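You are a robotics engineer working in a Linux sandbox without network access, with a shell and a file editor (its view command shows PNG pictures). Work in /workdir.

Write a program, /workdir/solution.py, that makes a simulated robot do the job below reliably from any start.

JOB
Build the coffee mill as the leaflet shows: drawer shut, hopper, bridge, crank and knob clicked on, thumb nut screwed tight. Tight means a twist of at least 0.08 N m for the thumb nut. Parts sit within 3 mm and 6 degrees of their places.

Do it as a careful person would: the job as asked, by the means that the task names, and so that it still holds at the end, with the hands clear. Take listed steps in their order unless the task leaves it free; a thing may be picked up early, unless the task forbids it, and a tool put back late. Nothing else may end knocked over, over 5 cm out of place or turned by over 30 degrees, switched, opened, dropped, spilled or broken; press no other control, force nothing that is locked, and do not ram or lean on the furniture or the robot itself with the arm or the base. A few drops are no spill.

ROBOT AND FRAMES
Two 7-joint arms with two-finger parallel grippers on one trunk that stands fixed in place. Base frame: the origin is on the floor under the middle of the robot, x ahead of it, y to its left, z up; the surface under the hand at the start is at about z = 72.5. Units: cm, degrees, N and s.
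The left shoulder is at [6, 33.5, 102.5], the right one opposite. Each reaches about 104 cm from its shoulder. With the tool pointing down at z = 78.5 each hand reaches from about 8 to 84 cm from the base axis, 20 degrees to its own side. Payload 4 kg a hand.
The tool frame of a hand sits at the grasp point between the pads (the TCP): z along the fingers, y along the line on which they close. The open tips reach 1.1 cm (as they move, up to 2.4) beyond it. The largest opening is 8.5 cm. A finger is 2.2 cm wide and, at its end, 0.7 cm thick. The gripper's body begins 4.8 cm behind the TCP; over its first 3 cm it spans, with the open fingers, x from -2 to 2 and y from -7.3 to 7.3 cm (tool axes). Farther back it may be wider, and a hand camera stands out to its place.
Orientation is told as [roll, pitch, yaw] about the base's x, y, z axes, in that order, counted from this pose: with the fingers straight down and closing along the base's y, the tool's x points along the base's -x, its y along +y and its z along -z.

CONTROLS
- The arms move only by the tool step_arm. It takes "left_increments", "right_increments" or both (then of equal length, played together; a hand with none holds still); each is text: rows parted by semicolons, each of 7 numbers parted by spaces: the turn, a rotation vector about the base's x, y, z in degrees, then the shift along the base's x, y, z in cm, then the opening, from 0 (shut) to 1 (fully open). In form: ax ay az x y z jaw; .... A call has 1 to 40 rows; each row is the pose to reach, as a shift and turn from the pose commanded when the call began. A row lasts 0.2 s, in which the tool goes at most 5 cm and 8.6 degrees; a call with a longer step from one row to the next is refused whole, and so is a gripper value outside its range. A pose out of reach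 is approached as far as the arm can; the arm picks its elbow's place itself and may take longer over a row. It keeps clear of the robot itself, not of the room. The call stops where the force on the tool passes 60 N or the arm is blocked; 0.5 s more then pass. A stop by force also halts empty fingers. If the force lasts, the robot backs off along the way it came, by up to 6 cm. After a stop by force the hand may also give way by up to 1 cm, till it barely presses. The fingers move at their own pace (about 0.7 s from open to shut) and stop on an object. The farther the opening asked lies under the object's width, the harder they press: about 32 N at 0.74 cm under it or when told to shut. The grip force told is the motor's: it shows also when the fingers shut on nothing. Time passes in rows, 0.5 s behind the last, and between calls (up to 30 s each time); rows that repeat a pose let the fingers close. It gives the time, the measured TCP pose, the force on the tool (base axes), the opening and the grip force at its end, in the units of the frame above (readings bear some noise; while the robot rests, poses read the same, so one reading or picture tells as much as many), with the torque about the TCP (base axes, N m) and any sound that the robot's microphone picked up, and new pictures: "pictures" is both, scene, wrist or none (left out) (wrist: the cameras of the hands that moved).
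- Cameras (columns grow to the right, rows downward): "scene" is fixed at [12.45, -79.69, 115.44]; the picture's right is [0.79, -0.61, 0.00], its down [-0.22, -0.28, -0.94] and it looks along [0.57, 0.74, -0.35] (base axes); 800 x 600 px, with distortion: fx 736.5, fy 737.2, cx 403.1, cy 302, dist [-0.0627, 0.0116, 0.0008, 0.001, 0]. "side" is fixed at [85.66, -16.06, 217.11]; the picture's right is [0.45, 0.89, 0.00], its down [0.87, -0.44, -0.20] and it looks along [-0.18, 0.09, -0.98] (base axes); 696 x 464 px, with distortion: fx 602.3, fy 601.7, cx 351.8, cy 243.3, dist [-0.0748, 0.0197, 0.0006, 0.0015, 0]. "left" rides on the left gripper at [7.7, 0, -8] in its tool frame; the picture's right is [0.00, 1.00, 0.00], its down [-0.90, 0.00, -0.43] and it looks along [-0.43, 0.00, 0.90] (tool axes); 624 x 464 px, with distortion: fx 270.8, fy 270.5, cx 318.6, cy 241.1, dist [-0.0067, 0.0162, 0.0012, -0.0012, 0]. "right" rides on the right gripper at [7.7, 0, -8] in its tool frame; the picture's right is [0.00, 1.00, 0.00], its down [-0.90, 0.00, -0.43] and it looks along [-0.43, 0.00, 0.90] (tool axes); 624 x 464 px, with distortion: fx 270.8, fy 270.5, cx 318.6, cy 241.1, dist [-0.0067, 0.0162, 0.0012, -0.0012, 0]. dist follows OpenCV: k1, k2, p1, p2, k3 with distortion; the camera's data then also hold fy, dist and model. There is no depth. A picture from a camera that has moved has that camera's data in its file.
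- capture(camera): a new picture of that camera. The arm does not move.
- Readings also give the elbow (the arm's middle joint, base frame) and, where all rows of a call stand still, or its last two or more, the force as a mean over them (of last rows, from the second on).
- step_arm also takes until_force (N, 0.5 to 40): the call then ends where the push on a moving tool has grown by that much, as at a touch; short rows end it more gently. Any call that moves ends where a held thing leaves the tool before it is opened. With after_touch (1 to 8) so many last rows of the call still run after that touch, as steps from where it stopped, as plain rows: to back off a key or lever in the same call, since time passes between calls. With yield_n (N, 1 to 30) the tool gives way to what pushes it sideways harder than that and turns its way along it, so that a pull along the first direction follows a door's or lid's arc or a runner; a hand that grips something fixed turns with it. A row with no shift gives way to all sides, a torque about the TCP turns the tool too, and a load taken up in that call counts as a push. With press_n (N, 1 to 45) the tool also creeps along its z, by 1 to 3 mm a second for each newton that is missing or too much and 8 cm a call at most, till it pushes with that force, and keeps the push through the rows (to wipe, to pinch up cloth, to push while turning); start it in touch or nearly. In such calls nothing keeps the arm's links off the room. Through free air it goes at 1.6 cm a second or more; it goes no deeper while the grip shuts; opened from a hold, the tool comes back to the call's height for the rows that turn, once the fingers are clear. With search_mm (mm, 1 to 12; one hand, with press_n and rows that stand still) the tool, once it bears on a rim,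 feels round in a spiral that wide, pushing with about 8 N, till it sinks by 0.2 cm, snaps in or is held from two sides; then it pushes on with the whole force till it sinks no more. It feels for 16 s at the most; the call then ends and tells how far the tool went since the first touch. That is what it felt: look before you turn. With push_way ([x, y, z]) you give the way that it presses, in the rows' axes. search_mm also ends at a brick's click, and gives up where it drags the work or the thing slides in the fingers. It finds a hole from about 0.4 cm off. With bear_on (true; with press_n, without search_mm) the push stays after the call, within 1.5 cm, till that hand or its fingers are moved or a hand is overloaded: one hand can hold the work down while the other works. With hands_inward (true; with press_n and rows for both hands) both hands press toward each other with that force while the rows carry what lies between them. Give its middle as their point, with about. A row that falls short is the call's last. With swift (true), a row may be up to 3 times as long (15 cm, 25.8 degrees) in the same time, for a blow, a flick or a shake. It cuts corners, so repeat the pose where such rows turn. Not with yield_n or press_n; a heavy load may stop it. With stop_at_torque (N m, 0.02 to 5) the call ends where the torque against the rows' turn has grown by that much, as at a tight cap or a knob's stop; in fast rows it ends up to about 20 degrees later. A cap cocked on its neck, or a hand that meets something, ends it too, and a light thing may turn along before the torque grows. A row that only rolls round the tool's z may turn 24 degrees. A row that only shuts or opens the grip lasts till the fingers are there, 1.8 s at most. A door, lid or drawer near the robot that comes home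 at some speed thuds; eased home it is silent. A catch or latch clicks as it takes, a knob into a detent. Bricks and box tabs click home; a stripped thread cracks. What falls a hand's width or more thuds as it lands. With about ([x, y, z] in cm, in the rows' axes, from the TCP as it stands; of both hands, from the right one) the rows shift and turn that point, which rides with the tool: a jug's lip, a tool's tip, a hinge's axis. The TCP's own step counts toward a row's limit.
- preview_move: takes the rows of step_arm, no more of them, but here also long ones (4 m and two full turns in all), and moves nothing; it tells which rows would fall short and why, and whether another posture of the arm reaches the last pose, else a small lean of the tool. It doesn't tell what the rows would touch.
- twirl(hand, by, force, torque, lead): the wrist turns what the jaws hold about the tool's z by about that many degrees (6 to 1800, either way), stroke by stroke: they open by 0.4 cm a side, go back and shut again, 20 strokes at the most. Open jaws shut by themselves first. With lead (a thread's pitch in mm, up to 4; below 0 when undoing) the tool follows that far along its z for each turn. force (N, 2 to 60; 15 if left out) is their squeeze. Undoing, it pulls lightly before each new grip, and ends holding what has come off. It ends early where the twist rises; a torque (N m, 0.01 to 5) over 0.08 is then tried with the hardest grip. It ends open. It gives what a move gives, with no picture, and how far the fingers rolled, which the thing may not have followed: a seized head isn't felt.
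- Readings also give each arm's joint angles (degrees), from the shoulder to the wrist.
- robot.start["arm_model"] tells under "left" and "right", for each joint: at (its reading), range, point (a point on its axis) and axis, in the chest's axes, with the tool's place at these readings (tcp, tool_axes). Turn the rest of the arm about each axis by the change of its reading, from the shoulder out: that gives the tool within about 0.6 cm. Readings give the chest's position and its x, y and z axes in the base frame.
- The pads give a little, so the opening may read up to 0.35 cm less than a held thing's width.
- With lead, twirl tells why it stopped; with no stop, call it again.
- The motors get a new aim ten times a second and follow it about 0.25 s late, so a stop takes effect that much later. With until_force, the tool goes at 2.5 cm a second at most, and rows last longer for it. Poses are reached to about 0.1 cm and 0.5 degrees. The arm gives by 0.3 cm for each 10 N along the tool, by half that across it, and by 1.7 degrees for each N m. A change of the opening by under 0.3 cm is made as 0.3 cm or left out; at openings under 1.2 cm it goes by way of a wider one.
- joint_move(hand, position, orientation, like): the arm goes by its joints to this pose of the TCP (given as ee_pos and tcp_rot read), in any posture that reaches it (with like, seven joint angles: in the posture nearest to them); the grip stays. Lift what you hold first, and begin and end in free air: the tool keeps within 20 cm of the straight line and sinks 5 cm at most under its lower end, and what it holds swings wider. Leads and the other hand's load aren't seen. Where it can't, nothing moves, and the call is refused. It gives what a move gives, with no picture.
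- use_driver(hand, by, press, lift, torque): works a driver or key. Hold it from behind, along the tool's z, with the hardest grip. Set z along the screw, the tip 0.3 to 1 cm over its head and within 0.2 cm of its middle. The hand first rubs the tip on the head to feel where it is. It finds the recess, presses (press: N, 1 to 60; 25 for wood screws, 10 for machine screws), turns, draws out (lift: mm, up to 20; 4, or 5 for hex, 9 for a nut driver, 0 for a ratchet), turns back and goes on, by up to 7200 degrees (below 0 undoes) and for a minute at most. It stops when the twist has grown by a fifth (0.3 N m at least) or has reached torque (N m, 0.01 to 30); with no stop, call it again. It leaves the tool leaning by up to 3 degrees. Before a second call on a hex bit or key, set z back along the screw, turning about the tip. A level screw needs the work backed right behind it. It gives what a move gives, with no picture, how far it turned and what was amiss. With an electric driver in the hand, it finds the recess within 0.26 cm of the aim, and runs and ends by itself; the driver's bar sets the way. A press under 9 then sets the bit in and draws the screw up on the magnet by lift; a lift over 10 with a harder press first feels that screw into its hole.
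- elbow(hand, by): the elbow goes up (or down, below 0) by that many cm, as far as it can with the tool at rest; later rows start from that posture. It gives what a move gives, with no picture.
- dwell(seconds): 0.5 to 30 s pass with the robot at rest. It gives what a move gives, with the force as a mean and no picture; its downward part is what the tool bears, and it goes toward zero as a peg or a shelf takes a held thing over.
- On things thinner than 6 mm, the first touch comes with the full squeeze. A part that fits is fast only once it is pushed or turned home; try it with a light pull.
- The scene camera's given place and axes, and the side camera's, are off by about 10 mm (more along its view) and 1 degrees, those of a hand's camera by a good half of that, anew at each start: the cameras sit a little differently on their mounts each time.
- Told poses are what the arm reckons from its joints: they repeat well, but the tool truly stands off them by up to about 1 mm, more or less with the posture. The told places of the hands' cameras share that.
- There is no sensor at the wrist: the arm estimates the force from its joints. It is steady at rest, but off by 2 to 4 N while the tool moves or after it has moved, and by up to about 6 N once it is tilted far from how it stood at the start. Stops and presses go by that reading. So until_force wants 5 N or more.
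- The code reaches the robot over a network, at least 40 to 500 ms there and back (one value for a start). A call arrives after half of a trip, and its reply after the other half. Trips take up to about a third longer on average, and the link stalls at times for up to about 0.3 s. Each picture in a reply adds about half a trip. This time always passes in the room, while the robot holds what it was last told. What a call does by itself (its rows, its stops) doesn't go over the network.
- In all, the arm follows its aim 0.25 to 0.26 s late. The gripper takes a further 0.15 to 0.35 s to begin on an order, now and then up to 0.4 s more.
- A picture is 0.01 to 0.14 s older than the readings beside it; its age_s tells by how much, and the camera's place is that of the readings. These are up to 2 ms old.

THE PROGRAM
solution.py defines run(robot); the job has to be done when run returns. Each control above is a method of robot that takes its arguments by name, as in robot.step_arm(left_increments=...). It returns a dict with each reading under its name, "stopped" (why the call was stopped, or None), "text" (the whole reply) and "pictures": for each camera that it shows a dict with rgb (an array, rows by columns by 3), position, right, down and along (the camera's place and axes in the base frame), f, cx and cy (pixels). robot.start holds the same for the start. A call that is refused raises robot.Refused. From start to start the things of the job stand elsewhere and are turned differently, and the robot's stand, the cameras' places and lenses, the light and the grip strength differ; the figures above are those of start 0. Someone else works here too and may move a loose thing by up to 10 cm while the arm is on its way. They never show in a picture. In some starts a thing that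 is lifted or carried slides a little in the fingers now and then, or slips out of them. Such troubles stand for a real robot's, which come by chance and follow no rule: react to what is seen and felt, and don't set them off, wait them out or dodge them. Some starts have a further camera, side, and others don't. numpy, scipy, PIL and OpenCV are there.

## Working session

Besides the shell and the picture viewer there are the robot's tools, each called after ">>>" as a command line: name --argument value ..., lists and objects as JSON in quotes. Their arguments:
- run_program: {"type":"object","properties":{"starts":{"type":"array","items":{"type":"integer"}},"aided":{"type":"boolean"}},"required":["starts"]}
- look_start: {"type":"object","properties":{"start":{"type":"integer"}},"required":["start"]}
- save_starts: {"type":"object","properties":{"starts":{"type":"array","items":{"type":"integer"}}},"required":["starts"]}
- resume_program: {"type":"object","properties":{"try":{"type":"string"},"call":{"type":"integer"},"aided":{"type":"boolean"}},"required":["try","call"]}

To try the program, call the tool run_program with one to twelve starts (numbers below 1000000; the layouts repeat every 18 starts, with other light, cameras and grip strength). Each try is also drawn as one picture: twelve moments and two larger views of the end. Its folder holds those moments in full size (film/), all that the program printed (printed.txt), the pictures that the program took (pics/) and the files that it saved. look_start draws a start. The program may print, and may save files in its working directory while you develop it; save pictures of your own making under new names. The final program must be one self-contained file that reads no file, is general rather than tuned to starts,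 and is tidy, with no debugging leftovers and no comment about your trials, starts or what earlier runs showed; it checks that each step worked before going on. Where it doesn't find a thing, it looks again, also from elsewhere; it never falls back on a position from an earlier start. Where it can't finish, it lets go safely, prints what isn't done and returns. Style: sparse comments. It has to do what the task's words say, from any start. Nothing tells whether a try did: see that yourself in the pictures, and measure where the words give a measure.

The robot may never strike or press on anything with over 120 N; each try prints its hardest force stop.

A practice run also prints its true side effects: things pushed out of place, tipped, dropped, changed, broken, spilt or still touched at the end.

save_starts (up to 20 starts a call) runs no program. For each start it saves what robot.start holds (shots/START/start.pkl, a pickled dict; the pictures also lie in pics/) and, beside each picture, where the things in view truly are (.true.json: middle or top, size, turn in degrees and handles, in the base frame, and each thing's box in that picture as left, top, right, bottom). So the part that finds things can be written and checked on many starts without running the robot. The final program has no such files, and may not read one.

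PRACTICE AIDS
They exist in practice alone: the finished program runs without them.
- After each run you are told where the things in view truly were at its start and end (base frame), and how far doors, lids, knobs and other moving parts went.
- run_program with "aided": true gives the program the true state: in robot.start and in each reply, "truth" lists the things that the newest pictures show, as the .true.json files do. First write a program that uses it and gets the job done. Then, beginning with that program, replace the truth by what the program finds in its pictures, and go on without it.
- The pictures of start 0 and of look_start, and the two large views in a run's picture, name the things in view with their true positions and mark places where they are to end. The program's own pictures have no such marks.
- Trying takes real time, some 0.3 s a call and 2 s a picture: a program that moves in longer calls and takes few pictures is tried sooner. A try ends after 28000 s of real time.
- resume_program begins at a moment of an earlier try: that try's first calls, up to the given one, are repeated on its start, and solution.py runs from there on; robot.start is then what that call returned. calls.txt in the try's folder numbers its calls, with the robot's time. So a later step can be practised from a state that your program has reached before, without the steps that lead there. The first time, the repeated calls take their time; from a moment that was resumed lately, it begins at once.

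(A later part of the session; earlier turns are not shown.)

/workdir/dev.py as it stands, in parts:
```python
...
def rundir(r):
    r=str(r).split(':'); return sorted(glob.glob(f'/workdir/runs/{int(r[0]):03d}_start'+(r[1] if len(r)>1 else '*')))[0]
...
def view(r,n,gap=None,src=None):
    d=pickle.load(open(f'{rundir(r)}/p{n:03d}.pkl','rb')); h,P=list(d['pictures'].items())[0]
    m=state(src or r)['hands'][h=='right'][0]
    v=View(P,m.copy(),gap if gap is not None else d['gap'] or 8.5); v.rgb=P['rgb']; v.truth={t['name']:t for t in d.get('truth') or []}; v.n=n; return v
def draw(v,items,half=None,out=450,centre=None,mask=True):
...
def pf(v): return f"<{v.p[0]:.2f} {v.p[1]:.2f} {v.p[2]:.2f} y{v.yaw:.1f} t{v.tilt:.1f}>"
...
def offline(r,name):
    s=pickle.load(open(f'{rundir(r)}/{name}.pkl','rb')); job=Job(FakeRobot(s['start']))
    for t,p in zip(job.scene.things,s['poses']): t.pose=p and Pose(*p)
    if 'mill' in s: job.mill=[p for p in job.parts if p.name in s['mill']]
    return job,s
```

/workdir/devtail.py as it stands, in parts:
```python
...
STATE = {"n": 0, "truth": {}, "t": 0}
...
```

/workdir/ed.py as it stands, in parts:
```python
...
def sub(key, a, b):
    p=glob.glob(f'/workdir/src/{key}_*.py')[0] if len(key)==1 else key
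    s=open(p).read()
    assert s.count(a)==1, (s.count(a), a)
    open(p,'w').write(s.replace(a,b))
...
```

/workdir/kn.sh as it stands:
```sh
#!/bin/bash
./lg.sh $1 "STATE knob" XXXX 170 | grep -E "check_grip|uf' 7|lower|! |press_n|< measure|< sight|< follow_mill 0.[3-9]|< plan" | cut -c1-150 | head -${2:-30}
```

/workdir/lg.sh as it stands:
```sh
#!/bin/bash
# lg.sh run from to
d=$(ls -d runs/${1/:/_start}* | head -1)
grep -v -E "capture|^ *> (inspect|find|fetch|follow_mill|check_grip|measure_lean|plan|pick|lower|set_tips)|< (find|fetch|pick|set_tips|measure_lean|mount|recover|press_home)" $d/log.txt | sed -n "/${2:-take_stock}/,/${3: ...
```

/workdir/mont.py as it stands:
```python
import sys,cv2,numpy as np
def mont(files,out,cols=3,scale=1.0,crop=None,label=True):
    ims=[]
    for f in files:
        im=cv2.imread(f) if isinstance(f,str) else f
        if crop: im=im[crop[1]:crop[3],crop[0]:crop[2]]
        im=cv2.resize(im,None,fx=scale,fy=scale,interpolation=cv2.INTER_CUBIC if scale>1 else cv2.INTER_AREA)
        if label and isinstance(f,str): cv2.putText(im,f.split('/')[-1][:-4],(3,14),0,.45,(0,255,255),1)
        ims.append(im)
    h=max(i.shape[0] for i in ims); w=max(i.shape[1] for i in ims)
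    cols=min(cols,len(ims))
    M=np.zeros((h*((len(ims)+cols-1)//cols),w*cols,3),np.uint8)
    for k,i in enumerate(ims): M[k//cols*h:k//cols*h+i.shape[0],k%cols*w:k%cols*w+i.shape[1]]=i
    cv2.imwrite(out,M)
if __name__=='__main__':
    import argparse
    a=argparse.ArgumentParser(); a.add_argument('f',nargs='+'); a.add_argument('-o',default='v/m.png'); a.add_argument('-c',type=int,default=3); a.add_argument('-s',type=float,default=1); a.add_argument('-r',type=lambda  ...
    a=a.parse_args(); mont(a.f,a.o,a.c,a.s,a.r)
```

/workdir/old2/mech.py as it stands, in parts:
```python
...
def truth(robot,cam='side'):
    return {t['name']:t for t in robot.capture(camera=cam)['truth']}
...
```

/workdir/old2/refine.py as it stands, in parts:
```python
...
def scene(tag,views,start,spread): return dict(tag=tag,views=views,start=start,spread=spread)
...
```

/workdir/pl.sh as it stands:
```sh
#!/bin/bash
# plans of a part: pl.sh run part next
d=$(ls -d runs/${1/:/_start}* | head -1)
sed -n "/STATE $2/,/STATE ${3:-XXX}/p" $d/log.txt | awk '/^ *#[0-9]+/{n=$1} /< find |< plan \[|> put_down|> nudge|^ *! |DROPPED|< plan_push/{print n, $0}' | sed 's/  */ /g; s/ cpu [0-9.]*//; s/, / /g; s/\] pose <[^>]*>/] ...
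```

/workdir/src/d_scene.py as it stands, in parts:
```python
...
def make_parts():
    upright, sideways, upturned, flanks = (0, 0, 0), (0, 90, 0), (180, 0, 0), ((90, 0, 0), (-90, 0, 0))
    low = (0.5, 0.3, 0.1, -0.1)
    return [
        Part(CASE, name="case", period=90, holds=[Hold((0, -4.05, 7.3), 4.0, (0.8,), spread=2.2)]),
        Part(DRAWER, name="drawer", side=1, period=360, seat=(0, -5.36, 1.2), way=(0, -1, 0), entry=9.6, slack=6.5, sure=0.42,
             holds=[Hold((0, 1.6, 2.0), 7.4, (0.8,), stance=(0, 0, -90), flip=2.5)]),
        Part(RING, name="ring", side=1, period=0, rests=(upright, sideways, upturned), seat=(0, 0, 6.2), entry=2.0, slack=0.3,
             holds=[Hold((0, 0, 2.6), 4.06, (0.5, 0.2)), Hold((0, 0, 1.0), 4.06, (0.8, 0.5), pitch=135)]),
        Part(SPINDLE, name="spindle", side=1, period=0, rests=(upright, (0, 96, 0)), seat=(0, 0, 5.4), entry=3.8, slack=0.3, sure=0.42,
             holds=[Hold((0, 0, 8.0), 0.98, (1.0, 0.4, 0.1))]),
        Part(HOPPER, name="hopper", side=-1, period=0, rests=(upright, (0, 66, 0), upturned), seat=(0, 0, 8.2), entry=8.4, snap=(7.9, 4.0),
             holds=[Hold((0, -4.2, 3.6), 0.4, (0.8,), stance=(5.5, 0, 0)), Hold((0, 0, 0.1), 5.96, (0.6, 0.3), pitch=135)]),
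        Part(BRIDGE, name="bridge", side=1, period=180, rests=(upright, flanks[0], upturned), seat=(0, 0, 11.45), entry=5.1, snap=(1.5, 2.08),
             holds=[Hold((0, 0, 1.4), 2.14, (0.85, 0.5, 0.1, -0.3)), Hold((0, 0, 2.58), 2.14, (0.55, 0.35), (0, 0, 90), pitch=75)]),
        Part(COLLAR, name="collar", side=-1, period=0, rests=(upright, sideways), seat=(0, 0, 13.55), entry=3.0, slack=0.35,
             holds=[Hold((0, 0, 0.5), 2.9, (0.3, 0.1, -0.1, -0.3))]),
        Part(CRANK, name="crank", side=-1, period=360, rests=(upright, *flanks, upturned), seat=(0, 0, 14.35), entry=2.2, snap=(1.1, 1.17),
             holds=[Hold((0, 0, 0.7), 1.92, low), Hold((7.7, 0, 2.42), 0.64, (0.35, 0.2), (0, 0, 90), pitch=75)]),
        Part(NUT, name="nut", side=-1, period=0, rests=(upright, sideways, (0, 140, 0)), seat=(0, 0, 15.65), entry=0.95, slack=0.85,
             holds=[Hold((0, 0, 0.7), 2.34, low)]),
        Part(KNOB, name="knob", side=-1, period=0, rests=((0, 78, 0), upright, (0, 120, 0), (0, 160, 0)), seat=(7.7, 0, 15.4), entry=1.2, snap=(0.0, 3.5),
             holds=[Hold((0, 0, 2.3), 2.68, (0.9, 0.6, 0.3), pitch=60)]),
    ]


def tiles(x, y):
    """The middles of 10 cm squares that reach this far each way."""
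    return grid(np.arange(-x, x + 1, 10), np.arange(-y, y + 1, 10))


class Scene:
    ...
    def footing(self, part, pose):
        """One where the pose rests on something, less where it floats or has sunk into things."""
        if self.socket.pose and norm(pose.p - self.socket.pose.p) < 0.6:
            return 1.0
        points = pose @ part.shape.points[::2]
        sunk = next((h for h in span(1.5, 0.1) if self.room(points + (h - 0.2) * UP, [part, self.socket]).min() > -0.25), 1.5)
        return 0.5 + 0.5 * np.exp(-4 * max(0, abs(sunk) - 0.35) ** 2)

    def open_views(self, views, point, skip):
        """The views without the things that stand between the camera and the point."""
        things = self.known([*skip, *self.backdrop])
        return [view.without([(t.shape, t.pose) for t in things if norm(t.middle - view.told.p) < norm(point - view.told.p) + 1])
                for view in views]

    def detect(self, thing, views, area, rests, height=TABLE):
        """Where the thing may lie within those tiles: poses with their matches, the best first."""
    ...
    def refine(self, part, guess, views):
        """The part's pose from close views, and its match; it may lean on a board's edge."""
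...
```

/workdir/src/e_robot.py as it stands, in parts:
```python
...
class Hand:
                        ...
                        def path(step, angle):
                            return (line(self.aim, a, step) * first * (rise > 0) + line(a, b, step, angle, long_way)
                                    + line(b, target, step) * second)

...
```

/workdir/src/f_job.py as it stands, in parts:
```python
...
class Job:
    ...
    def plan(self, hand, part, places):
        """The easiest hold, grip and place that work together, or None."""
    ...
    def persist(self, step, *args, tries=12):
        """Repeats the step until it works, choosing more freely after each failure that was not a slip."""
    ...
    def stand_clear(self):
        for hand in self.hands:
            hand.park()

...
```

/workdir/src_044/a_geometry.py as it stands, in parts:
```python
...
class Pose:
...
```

```bash
cd /workdir && sed -n 300,600p src/f_job.py
```

```text
            views = hand.survey(case.pose @ (0, 0, 8.2), 18, ((2, 0, -22), (0, 90, 0), (0, 180, 0)))
            self.follow_mill(views)
            if abs(wrap(case.pose.yaw + 90)) < 12:
                self.find_front(views)
            if abs(wrap(case.pose.yaw + 90)) < 12 and self.bench_cost(case.pose) <= self.bench_cost(bench) + 0.6:
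                return
            plan = self.plan(hand, case, lambda *_: [(0, [bench])]) or self.plan(self.other(hand), case, lambda *_: [(0, [bench])])
            if not plan:
                raise Trouble("the case cannot be taken")
            self.pick(*plan[:4])
            self.put_down(plan[0], bench)
        raise Trouble("the case does not stand right")

    # ------------------------------------------------------------ fitting parts

    def seat(self, part, out=0.0):
        """Where the part belongs, or that far out from there."""
        pose = self.case.pose @ Pose(part.seat + np.multiply(part.way, out))
        if part in (self.nut, self.knob):
            return flat(*(self.crank.pose @ (part.seat[0], 0, 1.2))[:2], pose.p[2], pose.yaw)
        if part in (self.collar, self.crank) or part is self.bridge and out > 1:
            axis = self.spindle.pose @ (0, 0, min(11, pose.p[2] + 0.5 - self.spindle.pose.p[2]))
            return flat(*axis[:2], pose.p[2], pose.yaw)
        return pose

    def astray(self, part):
        """How far the part is from its seat; infinite where it is askew."""
        twist = abs(wrap(part.pose.yaw - self.case.pose.yaw, part.period)) if part in (self.drawer, self.bridge) else 0
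        return norm(part.pose.p - self.seat(part).p) if part.pose.tilt < 10 and twist < 6 else np.inf

    def slide_in(self, hand, part, tool):
        """Slides the held drawer half way in, just above the case's floor."""
        hand.go(tool(part.entry + 0.4).raised(0.13), 0.6)
        hand.go(tool(4.5).raised(0.13), 0.4, until_force=7)
        return norm(hand.at.p - tool(4.5).p) < 1.0

    def lower(self, hand, part, tool):
        """Brings the held part down to its seat, feeling for the way where it catches."""
        def out_now():
            return hand.at.p[2] - tool(0).p[2]

        end, enough = -0.15, part.slack + 0.3 * (part in (self.ring, self.spindle, self.knob))
        hand.go(tool(part.entry + 0.4), 0.6)
        for _ in range(3):
            rows = [hand.aim]
            for out in [1.8, 0.9, end] if part is self.bridge else [end]:
                if end <= out < out_now():
                    rows += line(rows[-1], tool(out), 0.2)
            hand.run(rows, until_force=7)
            before = out_now()
            if before < enough or part is self.knob:
                break
            hand.play([hand.aim] * 3, press_n=9, search_mm=4, push_way=[0, 0, -1])
            if not enough < out_now() < before - 0.15:
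                break
        return out_now() < enough

    def sight_pin(self, knob, views, unmasked):
        """How far the held knob has to go aside, judged from where it and the crank's pin show in the same picture."""
        crank = flat(*self.crank.pose.p[:2], self.seat(self.crank).p[2], self.crank.pose.yaw)
        starts = search(PIN, [crank], grid(span(1, 0.1), span(1, 0.1), [0]), views, 2, 3, 0.2)
        seen, score = best_fit(PIN, starts + [crank], views, SLIDING)
        if score < 0.25 - 0.1 * self.boldness:
            raise Trouble("the crank's pin was not seen")
        return (seen.p - crank.p - fit(KNOB, knob, [unmasked], SLIDING).p + knob.p) * (score > 0.25)

    def insert(self, hand, part, angle):
        def tool(out):
            return self.seat(part, out).moved(aside) @ spin(angle) @ hand.held.inv()

        aside, above, misses = np.zeros(3), part.entry + 1.5, 0
        for _ in range(6):
            hand.travel(hand.free_spot(tool(above).moved(np.array([0, 10 * hand.side, 0])), UP, hand.gap, 0))
            views = [hand.look()]
            hand.travel(tool(above))
            views.append(hand.look())
            slid = self.check_grip(hand, views)
            masked = [view.without([(part.shape, view.tool @ hand.held)]) for view in views]
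            moved = 0 if part is self.knob else self.follow_mill(masked, 0.5 * (hand.at.tilt > 140))
            if max(slid, moved) > 0.8:
                continue
            aside = np.array([0.0, (0, 0, -0.13, 0.13, -0.26, 0.26)[misses], 0])
            if part is self.knob:
                aside += self.sight_pin(hand.at @ hand.held, masked, views[-1])
            if (self.slide_in if part is self.drawer else self.lower)(hand, part, tool):
                hand.release()
                return self.mill.append(part)
            hand.go(tool(above), 0.6)
            misses += 1
        raise Trouble(f"the {part.name} does not go in")

    def fetch(self, part):
        """Puts the part on the mill; one that lies badly is first set down in a better way, or pushed."""
        for _ in range(6):
            self.find(part)
            hands = [self.nearer(part.middle)]
            if not part.snap and self.astray(part) < part.slack:
                self.mill.append(part)
                return hands[0]
            hands += [self.other(hands[0])] * int(abs(part.middle[1] - self.case.pose.p[1]) < 15)
            plans = ((self.plan(hand, part, places), places) for places in (self.seat_places, self.rest_places) for hand in hands)
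            plan, places = next((item for item in plans if item[0]), (None, None))
            if plan:
                hand, *_, place = plan
                self.pick(*plan[:4])
                if places == self.seat_places:
                    self.insert(hand, part, place.yaw - self.seat(part).yaw)
                    return hand
                self.put_down(hand, place)
            else:
                self.nudge(hands[0], part)
            part.pose, part.last, self.boldness = None, part.pose, min(2.5, self.boldness + 0.3)
        raise Trouble(f"the {part.name} cannot be taken as it lies")

    def set_tips(self, hand, point, gap, yaws):
        """Brings the finger tips straight down to the point."""
        tools = [tool_pose(point + UP * tip_reach(gap), yaw) for yaw in yaws]
        tool = min(tools, key=lambda t: hand.arm.strain(t) + norm(turn_of(t.R @ hand.aim.R.T)) / 200 + 9 * (hand.room(t.raised(0.3), gap) < 0))
        hand.travel(hand.free_spot(tool, UP, gap), gap)
        hand.go(tool, 0.6, until_force=8)

    def press_home(self, hand, part):
        gap, height = part.snap
        self.set_tips(hand, part.pose @ (0, 0, height) + UP * 0.4, gap, part.pose.yaw + np.arange(0, 360, 180 if part.period else 15))
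        for force in (18, 28, 38):
            if not self.link.clicks:
                hand.play([hand.aim] * 7, press_n=force)
        hand.withdraw()
        if not self.link.clicks:
            self.mill.remove(part)
            raise Trouble(f"the {part.name} has not clicked")

    def shut_drawer(self, hand):
        tips = self.drawer.pose @ (0, -2.9 - 1.1 - 0.8, 1.2)
        self.set_tips(hand, tips, 0.0, self.case.pose.yaw + np.array([90, 270]))
        home = self.case.pose @ (0, self.drawer.seat[1] - 2.9 - 1.1 + 0.25, 0)
        hand.go(Pose((*home[:2], hand.aim.p[2]), hand.aim.R), 0.3, until_force=12)
        hand.go(hand.aim.moved(-1.5 * self.case.pose.R[:, 1]), 1.0)
        self.drawer.pose = self.seat(self.drawer)
        hand.withdraw()

    def turn_crank(self, hand, heading, tolerance):
        for _ in range(6):
            if self.measure(self.use(hand), self.crank) > 0.6:
                raise Trouble("the crank was not seen in its place")
            crank = self.crank.pose
            angle = np.clip(wrap(heading - crank.yaw), -45, 45)
            if abs(angle) < tolerance:
                return
            self.set_tips(hand, crank @ (3.9, 0, 0.3), 3.0, crank.yaw + np.array([0, 180]))
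            hand.grip(1.35)
            hand.run([hand.aim.turned((0, 0, a), crank.p) for a in np.linspace(0, angle, 12)], until_force=8)
            hand.grip(3.0)
            for part in self.mill[self.mill.index(self.crank):]:
                part.pose = part.pose.turned((0, 0, angle), crank.p)
            hand.withdraw()
        raise Trouble("the crank does not turn")

    def screw_nut(self):
        """The right hand bars the crank while the left one turns the nut."""
        self.turn_crank(self.left, -90, 15)
        self.left.park()
        bar = (flat(*self.crank.pose.p, self.crank.pose.yaw) @ spin(90) @ tool_pose((-2.1, -7.6, 0), 0, (60, 0, 0))).backed(tip_reach(0))
        self.right.travel(bar.backed(4), 0.0)
        self.right.go(bar, 1.0, until_force=8)
        self.set_tips(self.left, np.array([*self.nut.pose.p[:2], self.seat(self.nut).p[2] + 0.7]), 3.6, [60])
        for _ in range(5):
            reply = self.left.read(self.link("twirl", hand="left", by=720, force=15, torque=0.15, lead=1.0))
            tight = "torque" in (reply["stopped"] or "")
            if tight:
                break
        self.left.aim, self.left.jaw = self.left.at, self.left.gap
        self.left.withdraw()
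        self.right.go(self.right.aim.moved(-0.5 * self.crank.pose.R[:, 1]).backed(4), 1.0)
        if not tight:
            raise Trouble("the nut is not tight")

    def measure(self, hand, part):
        """Looks at the mill and tells how far the part is from its seat; infinite if it is not there."""
        angles = ((0, 0, -20), (0, 40, -10)) if part is self.drawer else ((0, 15, 0), (0, 115, 0))
        views = hand.survey(self.seat(part) @ (0, 0, part.shape.high[2]), 19, angles)
        self.follow_mill(views)
        if part in (self.spindle, self.hopper, self.bridge, self.collar):
            self.spindle.pose, score = self.measure_lean(views)
        if part is not self.spindle:
            shape = {self.drawer: PULL, self.ring: RING.piece(2, 1.9, 4)}.get(part, part.shape)
            views = [view.without([(LID, self.case.pose)] * (part is self.drawer)) for view in views]
            seat, outs = self.seat(part), np.outer(np.arange(0, part.slack + 0.3, 0.1), self.case.pose.R @ part.way)
            starts = search(shape, [seat @ spin(a) for a in {self.crank: span(180, 2), self.bridge: span(20, 2)}.get(part, [0])], outs, views, 2, 3, 0.3)
            part.pose, score = best_fit(shape, starts + [seat], views, SLIDING if part is self.drawer else SEATED)
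        return self.astray(part) if score > 0.28 else np.inf

    def measure_lean(self, views):
        foot = self.case.pose @ Pose(self.spindle.seat)
        shape = TIP if self.bridge in self.mill else SHAFT
        most = 1.5 if self.bridge in self.mill else 6
        leaning = [foot.turned((a, b, 0), foot.p) for a, b in grid(span(most, most / 4), span(most, most / 4))]
        starts = search(shape, leaning, np.zeros((1, 3)), views, 2, 3, 0.2)
        return best_fit(shape, [foot] + starts, views, (0.01, 0.01, 0.01, 3, 3, 0.1), foot.p)

    def mount(self, part):
        if self.shaken:
            self.stand_clear()
            self.follow_mill(self.nearer(self.case.middle).survey(self.case.middle, 32))
            if self.mill == [self.case]:
                self.place_case()
        hand = self.use(self.fetch(part) if part not in self.mill else self.left if part.side > 0 else self.right)
        out = self.measure(hand, part)
        if out > part.slack + 0.1 and not (part.snap and self.link.clicks):
            self.mill.remove(part)
            raise Trouble(f"the {part.name} is not in its place")
        if part is self.drawer and out > 0.2:
            self.shut_drawer(hand)
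        elif part is self.nut:
            self.screw_nut()
        elif part.snap and not self.link.clicks:
            self.press_home(hand, part)
        else:
            return
        if self.measure(self.use(hand), part) > 0.25 and not part.snap:
            raise Trouble(f"the {part.name} is not home")
        if part is self.nut:
            self.measure(hand, self.crank)

    # ------------------------------------------------------------ the whole

    def recover(self):
        for hand in self.hands:
            part = hand.load
            if part:
                place = part.pose
                if part.middle[2] > TABLE + 7.5:
                    grip = hand.held.inv()
                    place = self.place_for(hand, part, hand.hold, grip, hand.aim, self.rest_places(part, hand.hold, grip))[1] or place
                self.put_down(hand, place)
            elif not hand.parked and hand.room(hand.aim) < 1.0:
                hand.grip(min(OPEN, hand.gap + 1.5))
                hand.withdraw()

    def persist(self, step, *args, tries=12):
        """Repeats the step until it works, choosing more freely after each failure that was not a slip."""
        self.boldness, self.shaken = 0.0, False
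        for _ in range(tries):
            try:
                self.recover()
                step(*args)
                return True
            except (Trouble, ValueError) as trouble:
                print(f"Trouble: {trouble}.")
                self.boldness, self.shaken = min(2.5, self.boldness + 0.4 * (not isinstance(trouble, Slip))), True
        return False

    def stand_clear(self):
        for hand in self.hands:
            hand.park()

    def build(self):
        if self.persist(self.take_stock, tries=3) and self.persist(self.place_case):
            for part in [part for part in self.parts[1:] if part not in self.done]:
                self.link.clicks = 0
                if not self.persist(self.mount, part):
                    break
                self.done.append(part)
            else:
                self.persist(self.turn_crank, self.right, self.case.pose.yaw, 3, tries=2)
                if not self.persist(self.mount, self.drawer, tries=3):
                    self.done.remove(self.drawer)
        self.persist(self.stand_clear, tries=2)
        missing = [part.name for part in self.parts[1:] if part not in self.done]
        print("Not done: " + ", ".join(missing) if missing else "The coffee mill is built.")


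def run(robot):
    Job(robot).build()
```

```bash
cd /workdir && ls runs/048_start123 | head -30; ls runs/048_start123/film; ./pl.sh 048:123 spindle hopper | head -60; cat dev.py; cat hook_drop.py; cat devtail.py
```

```text
calls.txt
film
film.png
log.txt
p004.pkl
p006.pkl
p008.pkl
p010.pkl
p014.pkl
p016.pkl
p018.pkl
p020.pkl
p022.pkl
p024.pkl
p026.pkl
p028.pkl
p030.pkl
p032.pkl
p034.pkl
p036.pkl
p038.pkl
p042.pkl
p044.pkl
p046.pkl
p048.pkl
p050.pkl
p052.pkl
p054.pkl
p056.pkl
p058.pkl
00_0s.png
01_78s.png
02_128s.png
03_236s.png
04_376s.png
05_576s.png
06_894s.png
07_1106s.png
08_1377s.png
09_1698s.png
10_2094s.png
11_2444s.png
#196 < find pose <72.53 31.97 73.47 y23.3 t0.3> ERR [0.01 -0.06 -0.05] tilt 0/0
#196 < plan [left spindle H0.98 <0.00 0.00 9.42 y0.0 t180.0> <61.11 2.63 78.20 y69.5 t0.0>]
#204 DROPPED spindle <61.11 12.73 83.19 y69.6 t0.2>
#204 ! fetch: the spindle was dropped on purpose
#204 ! mount: the spindle was dropped on purpose
#283 ! find: the spindle was not found
#283 ! fetch: the spindle was not found
#283 ! mount: the spindle was not found
#361 ! find: the spindle was not found
#361 ! fetch: the spindle was not found
#361 ! mount: the spindle was not found
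#441 ! find: the spindle was not found
#441 ! fetch: the spindle was not found
#441 ! mount: the spindle was not found
#513 ! find: the spindle was not found
#513 ! fetch: the spindle was not found
#513 ! mount: the spindle was not found
#589 ! find: the spindle was not found
#589 ! fetch: the spindle was not found
#589 ! mount: the spindle was not found
#669 ! find: the spindle was not found
#669 ! fetch: the spindle was not found
#669 ! mount: the spindle was not found
#741 ! find: the spindle was not found
#741 ! fetch: the spindle was not found
#741 ! mount: the spindle was not found
#817 ! find: the spindle was not found
#817 ! fetch: the spindle was not found
#817 ! mount: the spindle was not found
#893 ! find: the spindle was not found
#893 ! fetch: the spindle was not found
#893 ! mount: the spindle was not found
#971 ! find: the spindle was not found
#971 ! fetch: the spindle was not found
#971 ! mount: the spindle was not found
#1051 ! find: the spindle was not found
#1051 ! fetch: the spindle was not found
#1051 ! mount: the spindle was not found
import sys; sys.path[:0]=['/workdir/src','/workdir']
import pickle,glob,time
from f_job import *
from mont import mont
np.set_printoptions(precision=2,suppress=True,linewidth=200)
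TRUE={'case':'coffee mill case','drawer':'grounds drawer','ring':'burr ring','spindle':'burr spindle','hopper':'bean hopper','bridge':'bearing bridge','collar':'notched collar','crank':'mill crank','nut':'thumb nut','knob':'crank knob'}
PARTS={p.name:p for p in make_parts()}
def rundir(r):
    r=str(r).split(':'); return sorted(glob.glob(f'/workdir/runs/{int(r[0]):03d}_start'+(r[1] if len(r)>1 else '*')))[0]
def state(r,name='drawer'): return pickle.load(open(f'{rundir(r)}/state_{name}.pkl','rb'))
def view(r,n,gap=None,src=None):
    d=pickle.load(open(f'{rundir(r)}/p{n:03d}.pkl','rb')); h,P=list(d['pictures'].items())[0]
    m=state(src or r)['hands'][h=='right'][0]
    v=View(P,m.copy(),gap if gap is not None else d['gap'] or 8.5); v.rgb=P['rgb']; v.truth={t['name']:t for t in d.get('truth') or []}; v.n=n; return v
def draw(v,items,half=None,out=450,centre=None,mask=True):
    if items or centre is not None:
        px=v.project(items[0][1]@items[0][0].points) if items else None
        c=(px.min(0)+px.max(0))/2 if centre is None else v.project(np.array(centre))
        h=half or max(px.max(0)-px.min(0))*0.6+4
    else: c,h=np.array([312,232]),312
    if half==312: c=np.array([312,232])
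    s=out/(2*h)
    M=np.array([[s,0,out/2-s*c[0]],[0,s,out/2-s*c[1]]])
    im=cv2.warpAffine(np.ascontiguousarray(v.rgb[:,:,::-1]),M,(out,out),flags=cv2.INTER_CUBIC)
    im=(255*(im/255.)**0.7).astype(np.uint8)
    if mask:
        m=cv2.warpAffine(v.clear,M,(out,out))>0.5
        cs,_=cv2.findContours(m.astype(np.uint8),cv2.RETR_LIST,cv2.CHAIN_APPROX_NONE); cv2.drawContours(im,cs,-1,(255,128,0),1)
    for shape,pose in items:
        idx,outer,px,n=v.outline(shape,pose)
        for q,o in zip(np.clip(px*s+M[:,2],-99,9999),outer):
            cv2.circle(im,(int(q[0]*16),int(q[1]*16)),16,(0,0,255) if o else (255,255,0),-1,cv2.LINE_AA,4)
    return im
def pf(v): return f"<{v.p[0]:.2f} {v.p[1]:.2f} {v.p[2]:.2f} y{v.yaw:.1f} t{v.tilt:.1f}>"
class FakeRobot:
    def __init__(s,start):
        s.start=dict(start); s.Refused=Exception
        for n,y in (('left',42),('right',-42)):
            s.start.update({n+'_tcp_rot':[0,0,70*np.sign(y)],n+'_ee_pos':[36,y,105.5],n+'_finger_gap':8.5,n+'_joint angles':[-55.0, 20.0, -55.0, 100.0, 15.0, 75.0, 110.0]})
def rawview(r,n,mounts):
    d=pickle.load(open(f'{rundir(r)}/p{n:03d}.pkl','rb')); h,P=list(d['pictures'].items())[0]
    v=View(P,mounts[h=='right'],d['gap'] or 8.5); v.rgb=P['rgb']; v.truth={t['name']:t for t in d.get('truth') or []}; v.n=n; return v
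def offline(r,name):
    s=pickle.load(open(f'{rundir(r)}/{name}.pkl','rb')); job=Job(FakeRobot(s['start']))
    for t,p in zip(job.scene.things,s['poses']): t.pose=p and Pose(*p)
    if 'mill' in s: job.mill=[p for p in job.parts if p.name in s['mill']]
    return job,s
def setup(job):
    rng = np.random.default_rng(int(abs(job.left.at.p[0] * 1000 + job.right.at.p[1] * 777)) + SEED)
    real, dropped = Job.insert, set()

    def insert(self, hand, part, angle):
        if part.name not in dropped and part.name in DROP:
            dropped.add(part.name)
            target = hand.free_spot((self.seat(part, part.entry + 1.5) @ spin(angle) @ hand.held.inv()).moved(np.array([0, 10 * hand.side, 0])), UP, hand.gap, 0)
            rows = hand.route(target)
            if rows:
                k = max(1, int(len(rows) * rng.uniform(0.3, 1.0)) - 2)
                hand.run(rows[:k])
                hand.load = None
                hand.play((rows[k:] + rows[-1:] * 3)[:3], min(OPEN, hand.gap + 2.5))
                part.pose, part.last = None, hand.at @ hand.held
                log("DROPPED", part.name, fmt(part.last))
                raise Slip(f"the {part.name} was dropped on purpose")
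        return real(self, hand, part, angle)
    Job.insert = insert


globals().update(SEED=0, DROP="drawer ring spindle hopper bridge collar crank nut knob")
setup(job)
job.build()
import pickle, time, traceback, os
RESUME = None
HOOK = None
LOG = open("log.txt", "w", buffering=1)
DEPTH = [0]
STATE = {"n": 0, "truth": {}, "t": 0}
TRUE = {'case':'coffee mill case','drawer':'grounds drawer','ring':'burr ring','spindle':'burr spindle','hopper':'bean hopper','bridge':'bearing bridge','collar':'notched collar','crank':'mill crank','nut':'thumb nut','knob':'crank knob'}


def err(part, pose):
    t = STATE["truth"].get(TRUE[part.name])
    if not t or pose is None:
        return ""
    return " " + fmt(np.round(pose @ part.shape.middle - t["centre"], 2)) + f" tilt {pose.tilt:.0f}/{t['tilt']}"


def log(*a):
    LOG.write("  " * DEPTH[0] + " ".join(str(x) for x in a) + "\n")


def fmt(v):
    if isinstance(v, Pose):
        return f"<{v.p[0]:.2f} {v.p[1]:.2f} {v.p[2]:.2f} y{v.yaw:.1f} t{v.tilt:.1f}>"
    if isinstance(v, (Part, Hand)):
        return v.name
    if isinstance(v, View):
        return f"V{getattr(v, 'n', '')}"
    if isinstance(v, (list, tuple)):
        return "[" + " ".join(fmt(x) for x in v[:5]) + ("..]" if len(v) > 5 else "]")
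    if isinstance(v, np.ndarray):
        return str(np.round(v, 2).tolist()) if v.size < 8 else "arr"
    if isinstance(v, (float, np.floating)):
        return f"{v:.2f}"
    if isinstance(v, Hold):
        return f"H{v.width}"
    if callable(v):
        return v.__name__
    if isinstance(v, (Shape, Thing)):
        return type(v).__name__
    return str(v)[:60]


class Proxy:
    def __init__(self, robot, start):
        self._r, self.start, self.Refused = robot, start, robot.Refused

    def __getattr__(self, name):
        f = getattr(self._r, name)

        def call(**kw):
            STATE["n"] += 1
            n = STATE["n"]
            hand = kw.get("hand") or kw.get("camera") or ("left" if "left_increments" in kw else "right")
            short = {k: (v.count(";") + 1 if k.endswith("increments") else v) for k, v in kw.items() if k not in ("hand", "camera", "like", "orientation", "position")}
            try:
                r = f(**kw)
            except Exception as e:
                log(f"#{n} {name} {short} REFUSED {e}")
                raise
            STATE["t"] = r.get("t") or STATE["t"]
            if r.get(hand + "_finger_gap") is not None:
                STATE[hand] = r[hand + "_finger_gap"]
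            if r.get("truth"):
                for item in r["truth"]:
                    STATE["truth"][item.get("name")] = item
            if r.get("pictures"):
                pickle.dump({"pictures": r["pictures"], "truth": r.get("truth"), "gap": STATE.get(hand)}, open(f"p{n:03d}.pkl", "wb"))
            notes = [l for l in r["text"].split("\n") if any(w in l for w in ("heard", "left the tool", "out of reach", "rolled", "felt", "since the first", "sank", "went"))]
            if name == "capture":
                log(f"#{n} capture {hand} t={r.get('t')}", *notes)
            else:
                log(f"#{n} {name} {hand} {list(short.values())[0] if name == 'step_arm' else ''} {[(k, v) for k, v in short.items() if not k.endswith('increments')] or ''} t={r.get('t')}",
                    r.get(hand + "_ee_pos"), r.get(hand + "_tcp_rot"), "F", r.get(hand + "_wrist_force"), "gap", r.get(hand + "_finger_gap"),
                    ("STOP " + r["stopped"]) if r.get("stopped") else "", *notes)
            return r
        return call


def trace(cls, name):
    f = getattr(cls, name)

    def wrapped(self, *a, **k):
        log(f"> {name}", *(fmt(x) for x in a))
        DEPTH[0] += 1
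        t0 = time.process_time()
        held0 = a[0].held if name == "check_grip" else None
        try:
            r = f(self, *a, **k)
        except Trouble as e:
            DEPTH[0] -= 1
            log(f"! {name}: {e}")
            raise
        DEPTH[0] -= 1
        extra = ""
        part = next((x for x in a if isinstance(x, Part)), None)
        if part is not None and part.pose is not None:
            extra = "pose " + fmt(part.pose)
        if name == "check_grip":
            h = a[0]
            tool = a[1][-1].tool
            extra = f"CG {h.load.name} moved " + fmt(h.held @ h.load.shape.middle - held0 @ h.load.shape.middle) + " turned " + fmt(swing(held0.R[:, 2], h.held.R[:, 2])) + " ERR" + err(h.load, tool @ h.held) + " NOM" + err(h.load, tool @ held0)
        if name == "measure":
            extra += " seat " + fmt(self.seat(part)) + " ERR" + err(part, part.pose)
        if name == "find":
            extra += " ERR" + err(part, part.pose)
        if name in ("calibrate", "find_front", "follow_mill"):
            extra = "case " + fmt(self.case.pose) + (" mounts " + " ".join(fmt(h.mount) for h in self.hands) if name == "calibrate" else "")
        if name == "take_stock":
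            extra = " ".join(p.name + fmt(p.pose) for p in self.parts)
        log(f"< {name}", fmt(r) if r is not None else "", extra, f"cpu {time.process_time() - t0:.1f}")
        return r
    setattr(cls, name, wrapped)


for _n in [n for n in vars(Job) if not n.startswith("_") and callable(vars(Job)[n]) and n not in ("use", "nearer", "turns", "ranked", "seat", "bench_cost", "guesses", "build", "persist", "other", "place_for", "pushes", "astray", "seat_places", "rest_places")]:
    trace(Job, _n)

_play = Hand.play
POSTURES = []


def _logged_play(self, poses, jaw=None, **options):
    before = self.joints.copy()
    try:
        return _play(self, poses, jaw, **options)
    finally:
        POSTURES.append((STATE["n"], self.name, before, [(p.p, p.R) for p in poses], self.joints.copy()))
        elbow = self.arm.forward(self.joints)[1][3]
        if elbow[2] < 112:
            log("ELBOW", fmt(elbow))


Hand.play = _logged_play
_view_init = View.__init__


def _numbered(self, *a, **k):
    _view_init(self, *a, **k)
    self.n = STATE["n"]


View.__init__ = _numbered
_best_fit = best_fit


def best_fit(*a, **k):
    r = _best_fit(*a, **k)
    log("best_fit", fmt(r[0]), fmt(r[1]))
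    return r


_mount = Job.mount


def _saving(self, part):
    if not os.path.exists(f"state_{part.name}.pkl"):
        state = {"n": STATE["n"], "start": {k: self.link.robot.start[k] for k in ("arm_model", "chest position", "chest axes")},
                 "poses": [t.pose and (t.pose.p, t.pose.R) for t in self.scene.things], "mill": [p.name for p in self.mill], "done": [p.name for p in self.done],
                 "hands": [(h.mount.copy(), h.offset.copy(), h.parked, (h.aim.p, h.aim.R), h.jaw) for h in self.hands]}
        pickle.dump(state, open(f"state_{part.name}.pkl", "wb"))
        log(f"STATE {part.name} at call {STATE['n']}")
    return _mount(self, part)


Job.mount = _saving


def run(robot):
    start = dict(robot.start)
    if RESUME:
        state = pickle.load(open(RESUME, "rb"))
        start.update(state["start"])
        STATE["n"] = state["n"]
    job = Job(Proxy(robot, start))
    if RESUME:
        for thing, pose in zip(job.scene.things, state["poses"]):
            thing.pose = pose and Pose(*pose)
        job.mill = [p for p in job.parts if p.name in state["mill"]]
        job.done = [p for p in job.parts if p.name in state["done"]]
        for h, (m, o, parked, aim, jaw) in zip(job.hands, state["hands"]):
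            h.mount[:], h.offset, h.parked, h.aim, h.jaw = m, o, parked, Pose(*aim), jaw
        job.take_stock = job.place_case = lambda: None
    try:
        if HOOK:
            exec(open(HOOK).read(), globals(), {"job": job})
        else:
            job.build()
    except Exception:
        log(traceback.format_exc())
        print(traceback.format_exc()[-1200:])
    pickle.dump((POSTURES, {k: start[k] for k in ("arm_model", "chest position", "chest axes")}), open("postures.pkl", "wb"))
    print("calls", STATE["n"], "t", STATE["t"], "cpu", round(time.process_time()))
```

```bash
cd /workdir && cat > t1.py <<'E'
from dev import *
import os
fs=sorted(glob.glob(rundir('48:123')+'/p*.pkl'))
ns=[int(os.path.basename(f)[1:-4]) for f in fs]
ns=[n for n in ns if 204<n<230]
print(ns)
ims=[]
for n in ns[:6]:
    v=view('48:123',n)
    t=v.truth.get('burr spindle'); print(n,t and {k:t[k] for k in t if k in('centre','tilt','size','turn')})
    ims.append(draw(v,[],half=110,out=400,centre=(62.5,10,77.3),mask=False))
cv2.imwrite('m1.png',np.vstack([np.hstack(ims[:3]),np.hstack(ims[3:6])]))
E
OMP_NUM_THREADS=1 python t1.py; grep -n "^ *#20[4-9]\|^ *#2[1-4]" runs/048_start123/log.txt | cut -c1-150 | head -5; awk '/DROPPED spindle/{f=1} f' runs/048_start123/log.txt | grep "inspect\|find" | head -20 | cut -c1-200
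```

```text
29:    #21 step_arm right 10  t=71.8 [68.37, 14.77, 88.35] [10.3, -33.9, -4.9] F [-0.7, 0.2, -1.0] gap 8.51 
30:    #22 capture right t=None
31:    #23 step_arm right 3  t=73.9 [71.29, 13.73, 87.84] [18.4, -24.2, -4.1] F [-1.3, 1.7, -1.8] gap 8.51 
32:    #24 capture right t=None
382:    #204 step_arm left 3  t=466.5 [61.08, 12.74, 92.55] [0.0, -0.2, 69.6] F [1.8, -1.0, -0.1] gap 3.47  heard: thud
    > find spindle
      > inspect right spindle <79.01 -7.55 73.92 y-175.3 t95.9>
      < inspect [<72.97 -6.59 72.67 y-1.4 t9.0> 0.18]  cpu 1.8
      > inspect left spindle <66.75 9.16 81.44 y179.8 t96.2>
      < inspect [<64.85 9.05 81.45 y-179.9 t95.1> 0.20]  cpu 1.6
      > inspect left spindle <55.30 -0.73 73.74 y92.0 t96.7>
      < inspect [<56.31 0.32 67.35 y76.0 t95.7> 0.14]  cpu 1.6
      > inspect left spindle <54.05 10.40 81.54 y-88.2 t95.9>
      < inspect [<52.45 0.73 73.28 y92.4 t89.2> 0.20]  cpu 1.6
      > inspect left spindle <53.43 8.05 81.63 y-83.8 t95.6>
      < inspect [<52.68 9.05 74.13 y-91.2 t90.9> 0.21]  cpu 1.5
      > inspect right spindle <79.80 -46.57 73.98 y-2.1 t97.2>
      < inspect [<92.06 -46.78 73.02 y-157.0 t89.2> 0.23]  cpu 1.7
    ! find: the spindle was not found
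    > find spindle
      > inspect right spindle <78.42 -7.51 73.82 y-174.4 t95.7>
      < inspect [<77.64 -6.86 73.08 y-171.4 t95.2> 0.14]  cpu 1.5
      > inspect left spindle <44.67 39.24 74.72 y-96.4 t97.1>
      < inspect [<41.67 24.60 72.92 y69.2 t93.1> 0.16]  cpu 1.5
      > inspect left spindle <55.38 9.32 73.87 y-93.5 t97.1>Traceback (most recent call last):
  File "/workdir/t1.py", line 4, in <module>
    ns=[int(os.path.basename(f)[1:-4]) for f in fs]
        ~~~^^^^^^^^^^^^^^^^^^^^^^^^^^^
ValueError: invalid literal for int() with base 10: 'ostures'
```

View /workdir/m1.png

```text
The path /workdir/m1.png does not exist. Please provide a valid path.
```

```bash
cd /workdir && sed -i "s#/p\*.pkl#/p[0-9]*.pkl#" t1.py && OMP_NUM_THREADS=1 python t1.py
```

```text
[209, 211, 213, 215, 217, 221, 223, 227, 229]
209 {'centre': [62.5, 11.5, 77.3], 'size': [2.7, 2.7, 11.1], 'tilt': 34}
211 {'centre': [62.5, 11.5, 77.3], 'size': [2.7, 2.7, 11.1], 'tilt': 34}
213 {'centre': [62.5, 11.5, 77.3], 'size': [2.7, 2.7, 11.1], 'tilt': 34}
215 {'centre': [62.5, 11.5, 77.3], 'size': [2.7, 2.7, 11.1], 'tilt': 34}
217 {'centre': [62.5, 11.5, 77.3], 'size': [2.7, 2.7, 11.1], 'tilt': 34}
221 {'centre': [62.5, 11.5, 77.3], 'size': [2.7, 2.7, 11.1], 'tilt': 34}
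```

View /workdir/m1.png

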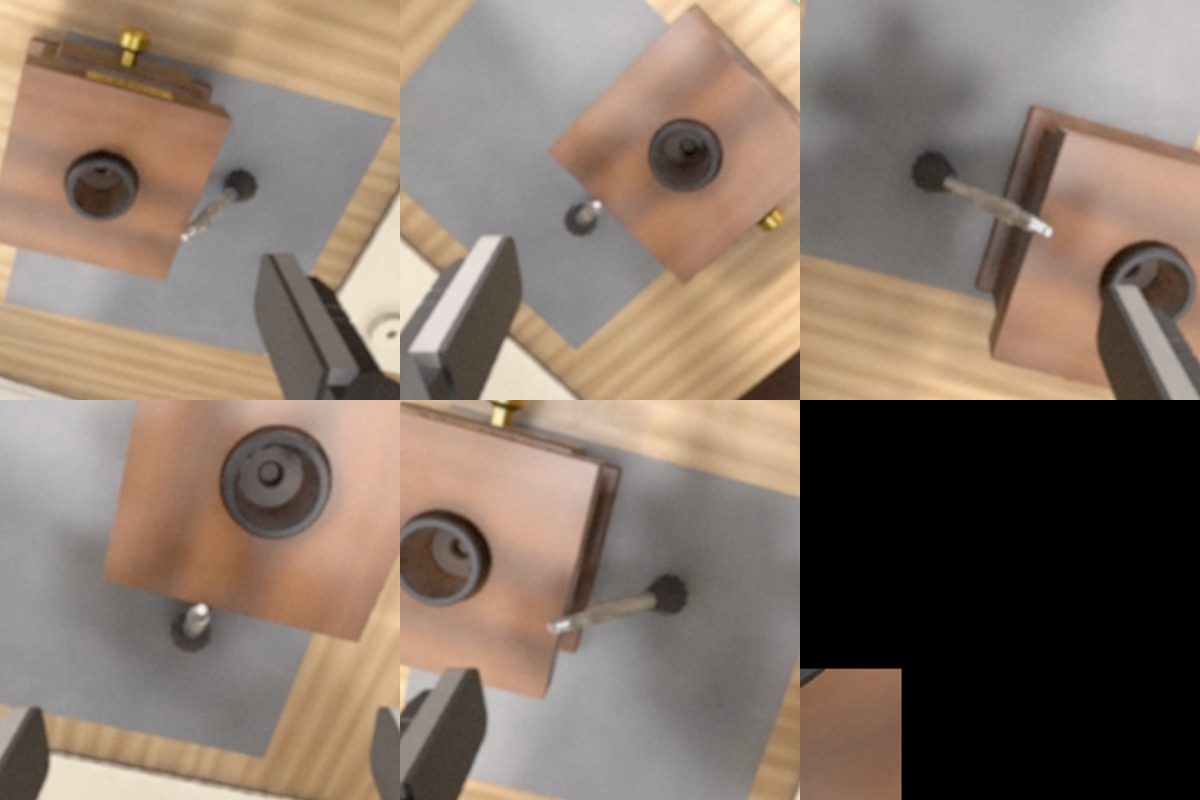

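```bash
cd /workdir && cat > t2.py <<'E'
from dev import *
job,s=offline('48:123','state_spindle')
sp=job.spindle; sp.pose=None
sp.rests=((0,0,0),(0,96,0),(0,35,0))
views=[view('48:123',n) for n in (209,211,213)]
t=time.time()
found=job.scene.detect(sp,views,np.array([61.1,12.7])+tiles(20,20),sp.rests)
print(time.time()-t)
for p,sc in found: print(pf(p),p@sp.shape.middle,round(sc,2))
g=found[0][0]
vs=job.scene.open_views([view('48:123',n) for n in (213,221)],g@sp.shape.middle,[sp,job.scene.socket])
p,sc=job.scene.refine(sp,g,vs); print(pf(p),p@sp.shape.middle,sc, job.scene.footing(sp,p))
sp.pose=p
for h in job.hands:
    t=time.time()
    for places in (job.seat_places,job.rest_places):
        pl=job.plan(h,sp,places); print(h.name,places.__name__,pl and (pf(p@pl[3]),pf(pl[4])),time.time()-t)
E
OMP_NUM_THREADS=1 python t2.py; ./kn.sh 048:108 | cut -c1-170 | tail -60
```

```text
3.4526846408843994
<62.24 14.55 72.69 y-85.8 t34.6> [62.45 11.39 77.28] 0.5
<62.51 14.55 72.66 y-106.7 t36.0> [61.59 11.41 77.17] 0.32
<62.69 14.97 74.06 y-106.8 t96.3> [61.09  9.66 73.45] 0.3
<62.24 15.05 74.02 y-86.9 t96.2> [62.53  9.52 73.41] 0.29
<78.13 -7.84 73.94 y-176.1 t96.2> [72.6  -8.21 73.33] 0.24
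<58.35 4.09 74.76 y63.0 t95.1> [60.88  9.04 74.26] 0.2
<62.88 3.48 74.71 y92.8 t96.5> [62.62  9.02 74.08] 0.18
<67.77 8.85 72.55 y173.1 t35.4> [64.56  9.24 77.09] 0.13
<62.01 14.65 71.75 y-78.3 t37.1> [62.21 11.29 76.2 ] 0.2784788670837958 0.5277881063057415
left seat_places ('<62.40 10.03 79.54 y35.4 t170.9>', '<61.11 2.63 78.20 y-90.5 t0.0>') 0.3367466926574707
left rest_places ('<62.40 10.03 79.54 y35.4 t170.9>', '<62.65 33.38 73.30 y-60.0 t0.0>') 0.6705689430236816
right seat_places None 1.642655849456787
right rest_places None 3.2831695079803467
 < plan [right knob H2.68 <-2.00 0.00 2.84 y180.0 t105.0> <63.67 -8.35 88.35 y90.6 t0.0>] pose <80.15 -36.28 73.39 y82.0 t79.4>
 ! fetch: the knob was dropped on purpose
! mount: the knob was dropped on purpose
 < plan pose <71.35 -23.53 76.64 y-27.2 t162.4>
 < plan [right knob H2.68 <-0.77 -0.44 0.77 y-150.0 t30.0> <70.53 -29.76 74.64 y60.0 t90.0>] pose <71.35 -23.53 76.64 y-27.2 t162.4>
 #658 right 4 [('uf' 7)] [70.45 -29.01 75.63] [0.0 60.0 -89.9] F [1.0 -1.4 2.9] gap 2.69 
 < plan [right knob H2.68 <-1.37 0.37 2.68 y165.0 t105.0> <63.64 -8.38 88.35 y90.2 t0.0>] pose <70.44 -30.05 74.15 y98.9 t78.1>
 < check_grip 0.29 CG knob moved [0.15 -0.01 -0.06] turned [-0.01 -2.0 -0.03] ERR [-0.01 0.0 0.11] tilt 2/8 NOM [0.01 0.02 -0.06] tilt 0/8
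 < sight_pin [0.01 0.06 -0.0]
 #683 right 10 [('uf' 7)] [63.24 -9.76 91.75] [1.4 76.9 -103.5] F [1.9 0.5 1.4] gap 2.59 STOP stopped in row 6 (right hand): the force on the tool cha
 < lower False pose <70.44 -30.05 74.15 y98.9 t78.1>
 < check_grip 0.44 CG knob moved [-0.01 -0.03 0.02] turned [-0.0 3.11 -0.02] ERR [-0.01 0.03 0.1] tilt 3/8 NOM [0.01 0.01 0.12] tilt 0/8
 < sight_pin [0.07 0.0 -0.0]
 #690 right 10 [('uf' 7)] [63.34 -9.76 91.84] [0.6 73.7 -104.5] F [2.5 0.8 2.4] gap 2.59 STOP stopped in row 6 (right hand): the force on the tool cha
 < lower False pose <70.44 -30.05 74.15 y98.9 t78.1>
 < check_grip 0.48 CG knob moved [0.01 -0.01 0.02] turned [0.0 3.36 -0.01] ERR [-0.0 0.07 0.16] tilt 3/8 NOM [0.0 0.04 0.16] tilt 0/8
 < sight_pin [0.12 -0.01 -0.0]
 #697 right 10 [('uf' 7)] [63.33 -9.85 91.89] [0.3 71.1 -104.5] F [1.8 0.2 1.6] gap 2.59 STOP stopped in row 6 (right hand): the force on the tool cha
 < lower False pose <70.44 -30.05 74.15 y98.9 t78.1>
 < check_grip 0.55 CG knob moved [0.01 0.0 0.02] turned [0.0 3.84 -0.01] ERR [0.02 0.12 0.16] tilt 4/9 NOM [0.02 0.1 0.16] tilt 0/9
 < sight_pin [0.14 -0.02 -0.0]
 #704 right 10 [('uf' 7)] [63.4 -9.56 91.98] [-0.2 67.2 -105.4] F [1.2 -0.3 2.0] gap 2.59 STOP stopped in row 6 (right hand): the force on the tool ch
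 < lower False pose <70.44 -30.05 74.15 y98.9 t78.1>
 < check_grip 0.26 CG knob moved [0.0 0.0 0.0] turned [0.0 0.0 0.0] ERR [0.06 0.14 0.14] tilt 0/12 NOM [0.06 0.14 0.14] tilt 0/12
 < sight_pin [0.16 -0.01 -0.0]
 #711 right 10 [('uf' 7)] [63.4 -9.89 92.03] [-0.2 66.8 -105.2] F [2.0 0.8 1.5] gap 2.59 STOP stopped in row 6 (right hand): the force on the tool cha
 < lower False pose <70.44 -30.05 74.15 y98.9 t78.1>
 < check_grip 0.40 CG knob moved [0.02 -0.0 0.01] turned [0.0 2.83 0.0] ERR [0.03 0.08 0.18] tilt 3/12 NOM [0.03 0.07 0.16] tilt 0/12
 < sight_pin [0.2 -0.05 -0.0]
 #718 right 10 [('uf' 7)] [63.49 -9.43 92.05] [0.1 63.8 -104.8] F [0.9 0.2 1.6] gap 2.59 STOP stopped in row 6 (right hand): the force on the tool cha
```

```bash
cd /workdir && cat ed.py build.py; python - <<'E'
from ed import *
sub('d','rests=(upright, (0, 96, 0)), seat=(0, 0, 5.4)','rests=(upright, (0, 96, 0), (0, 35, 0)), seat=(0, 0, 5.4)')
E
grep -n "STATE" runs/048_start123/log.txt; sed -n 200,208p runs/048_start123/calls.txt | cut -c1-120
cat > hook_lost.py <<'E'
for h in job.hands:
    h.aim, h.jaw, h.parked = h.at, h.gap, False
part = getattr(job, LOST)
part.pose, part.last = None, Pose(LAST)
STATE["n"] = CALL
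job.parts_all = job.parts
job.link.clicks = 0
job.persist(job.mount, part, tries=3)
job.stand_clear()
E
(echo 'LOST, LAST, CALL = "spindle", (61.11, 12.73, 83.19), 204'; cat hook_lost.py) > hook_tmp.py
python build.py RESUME=/workdir/runs/048_start123/state_spindle.pkl HOOK=/workdir/hook_tmp.py
```

```text
import glob
def sub(key, a, b):
    p=glob.glob(f'/workdir/src/{key}_*.py')[0] if len(key)==1 else key
    s=open(p).read()
    assert s.count(a)==1, (s.count(a), a)
    open(p,'w').write(s.replace(a,b))
def method(key, name, text):
    """replaces a method (or function) by name"""
    import re
    p=glob.glob(f'/workdir/src/{key}_*.py')[0]
    s=open(p).read()
    m=list(re.finditer(rf'^( *)def {name}\(', s, re.M)); assert len(m)==1,(name,len(m))
    m=m[0]; ind=m.group(1)
    end=re.search(rf'\n\n+(?= {{0,{len(ind)}}}\S)', s[m.start():])
    stop=m.start()+end.start() if end else len(s.rstrip('\n'))
    open(p,'w').write(s[:m.start()]+text.strip('\n')+s[stop:])
"""build.py [final] [RESUME=path]: joins src/ into solution.py"""
import sys, glob, re
text = ""
for f in sorted(glob.glob("/workdir/src/[a-z]_*.py")):
    body = open(f).read()
    body = re.sub(r"^from [a-z]_\w+ import \*\n", "", body)
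    text += body
if "final" not in sys.argv:
    tail = open("/workdir/devtail.py").read()
    for a in sys.argv[1:]:
        if "=" in a:
            k, v = a.split("=", 1)
            tail = tail.replace(f"{k} = None", f"{k} = {v!r}")
    text += "\n\n" + tail
open("/workdir/solution.py", "w").write(text)
compile(text, "solution.py", "exec")
print(len(text.split("\n")), "lines")
121:STATE drawer at call 82
254:STATE ring at call 144
359:STATE spindle at call 192
200 459.7 s step_arm
201 461.4 s step_arm
202 462.8 s step_arm
203 465.1 s step_arm
204 466.5 s step_arm
205 467.8 s step_arm
206 472.0 s joint_move
207 473.8 s step_arm
208 477.1 s step_arm
1715 lines
```

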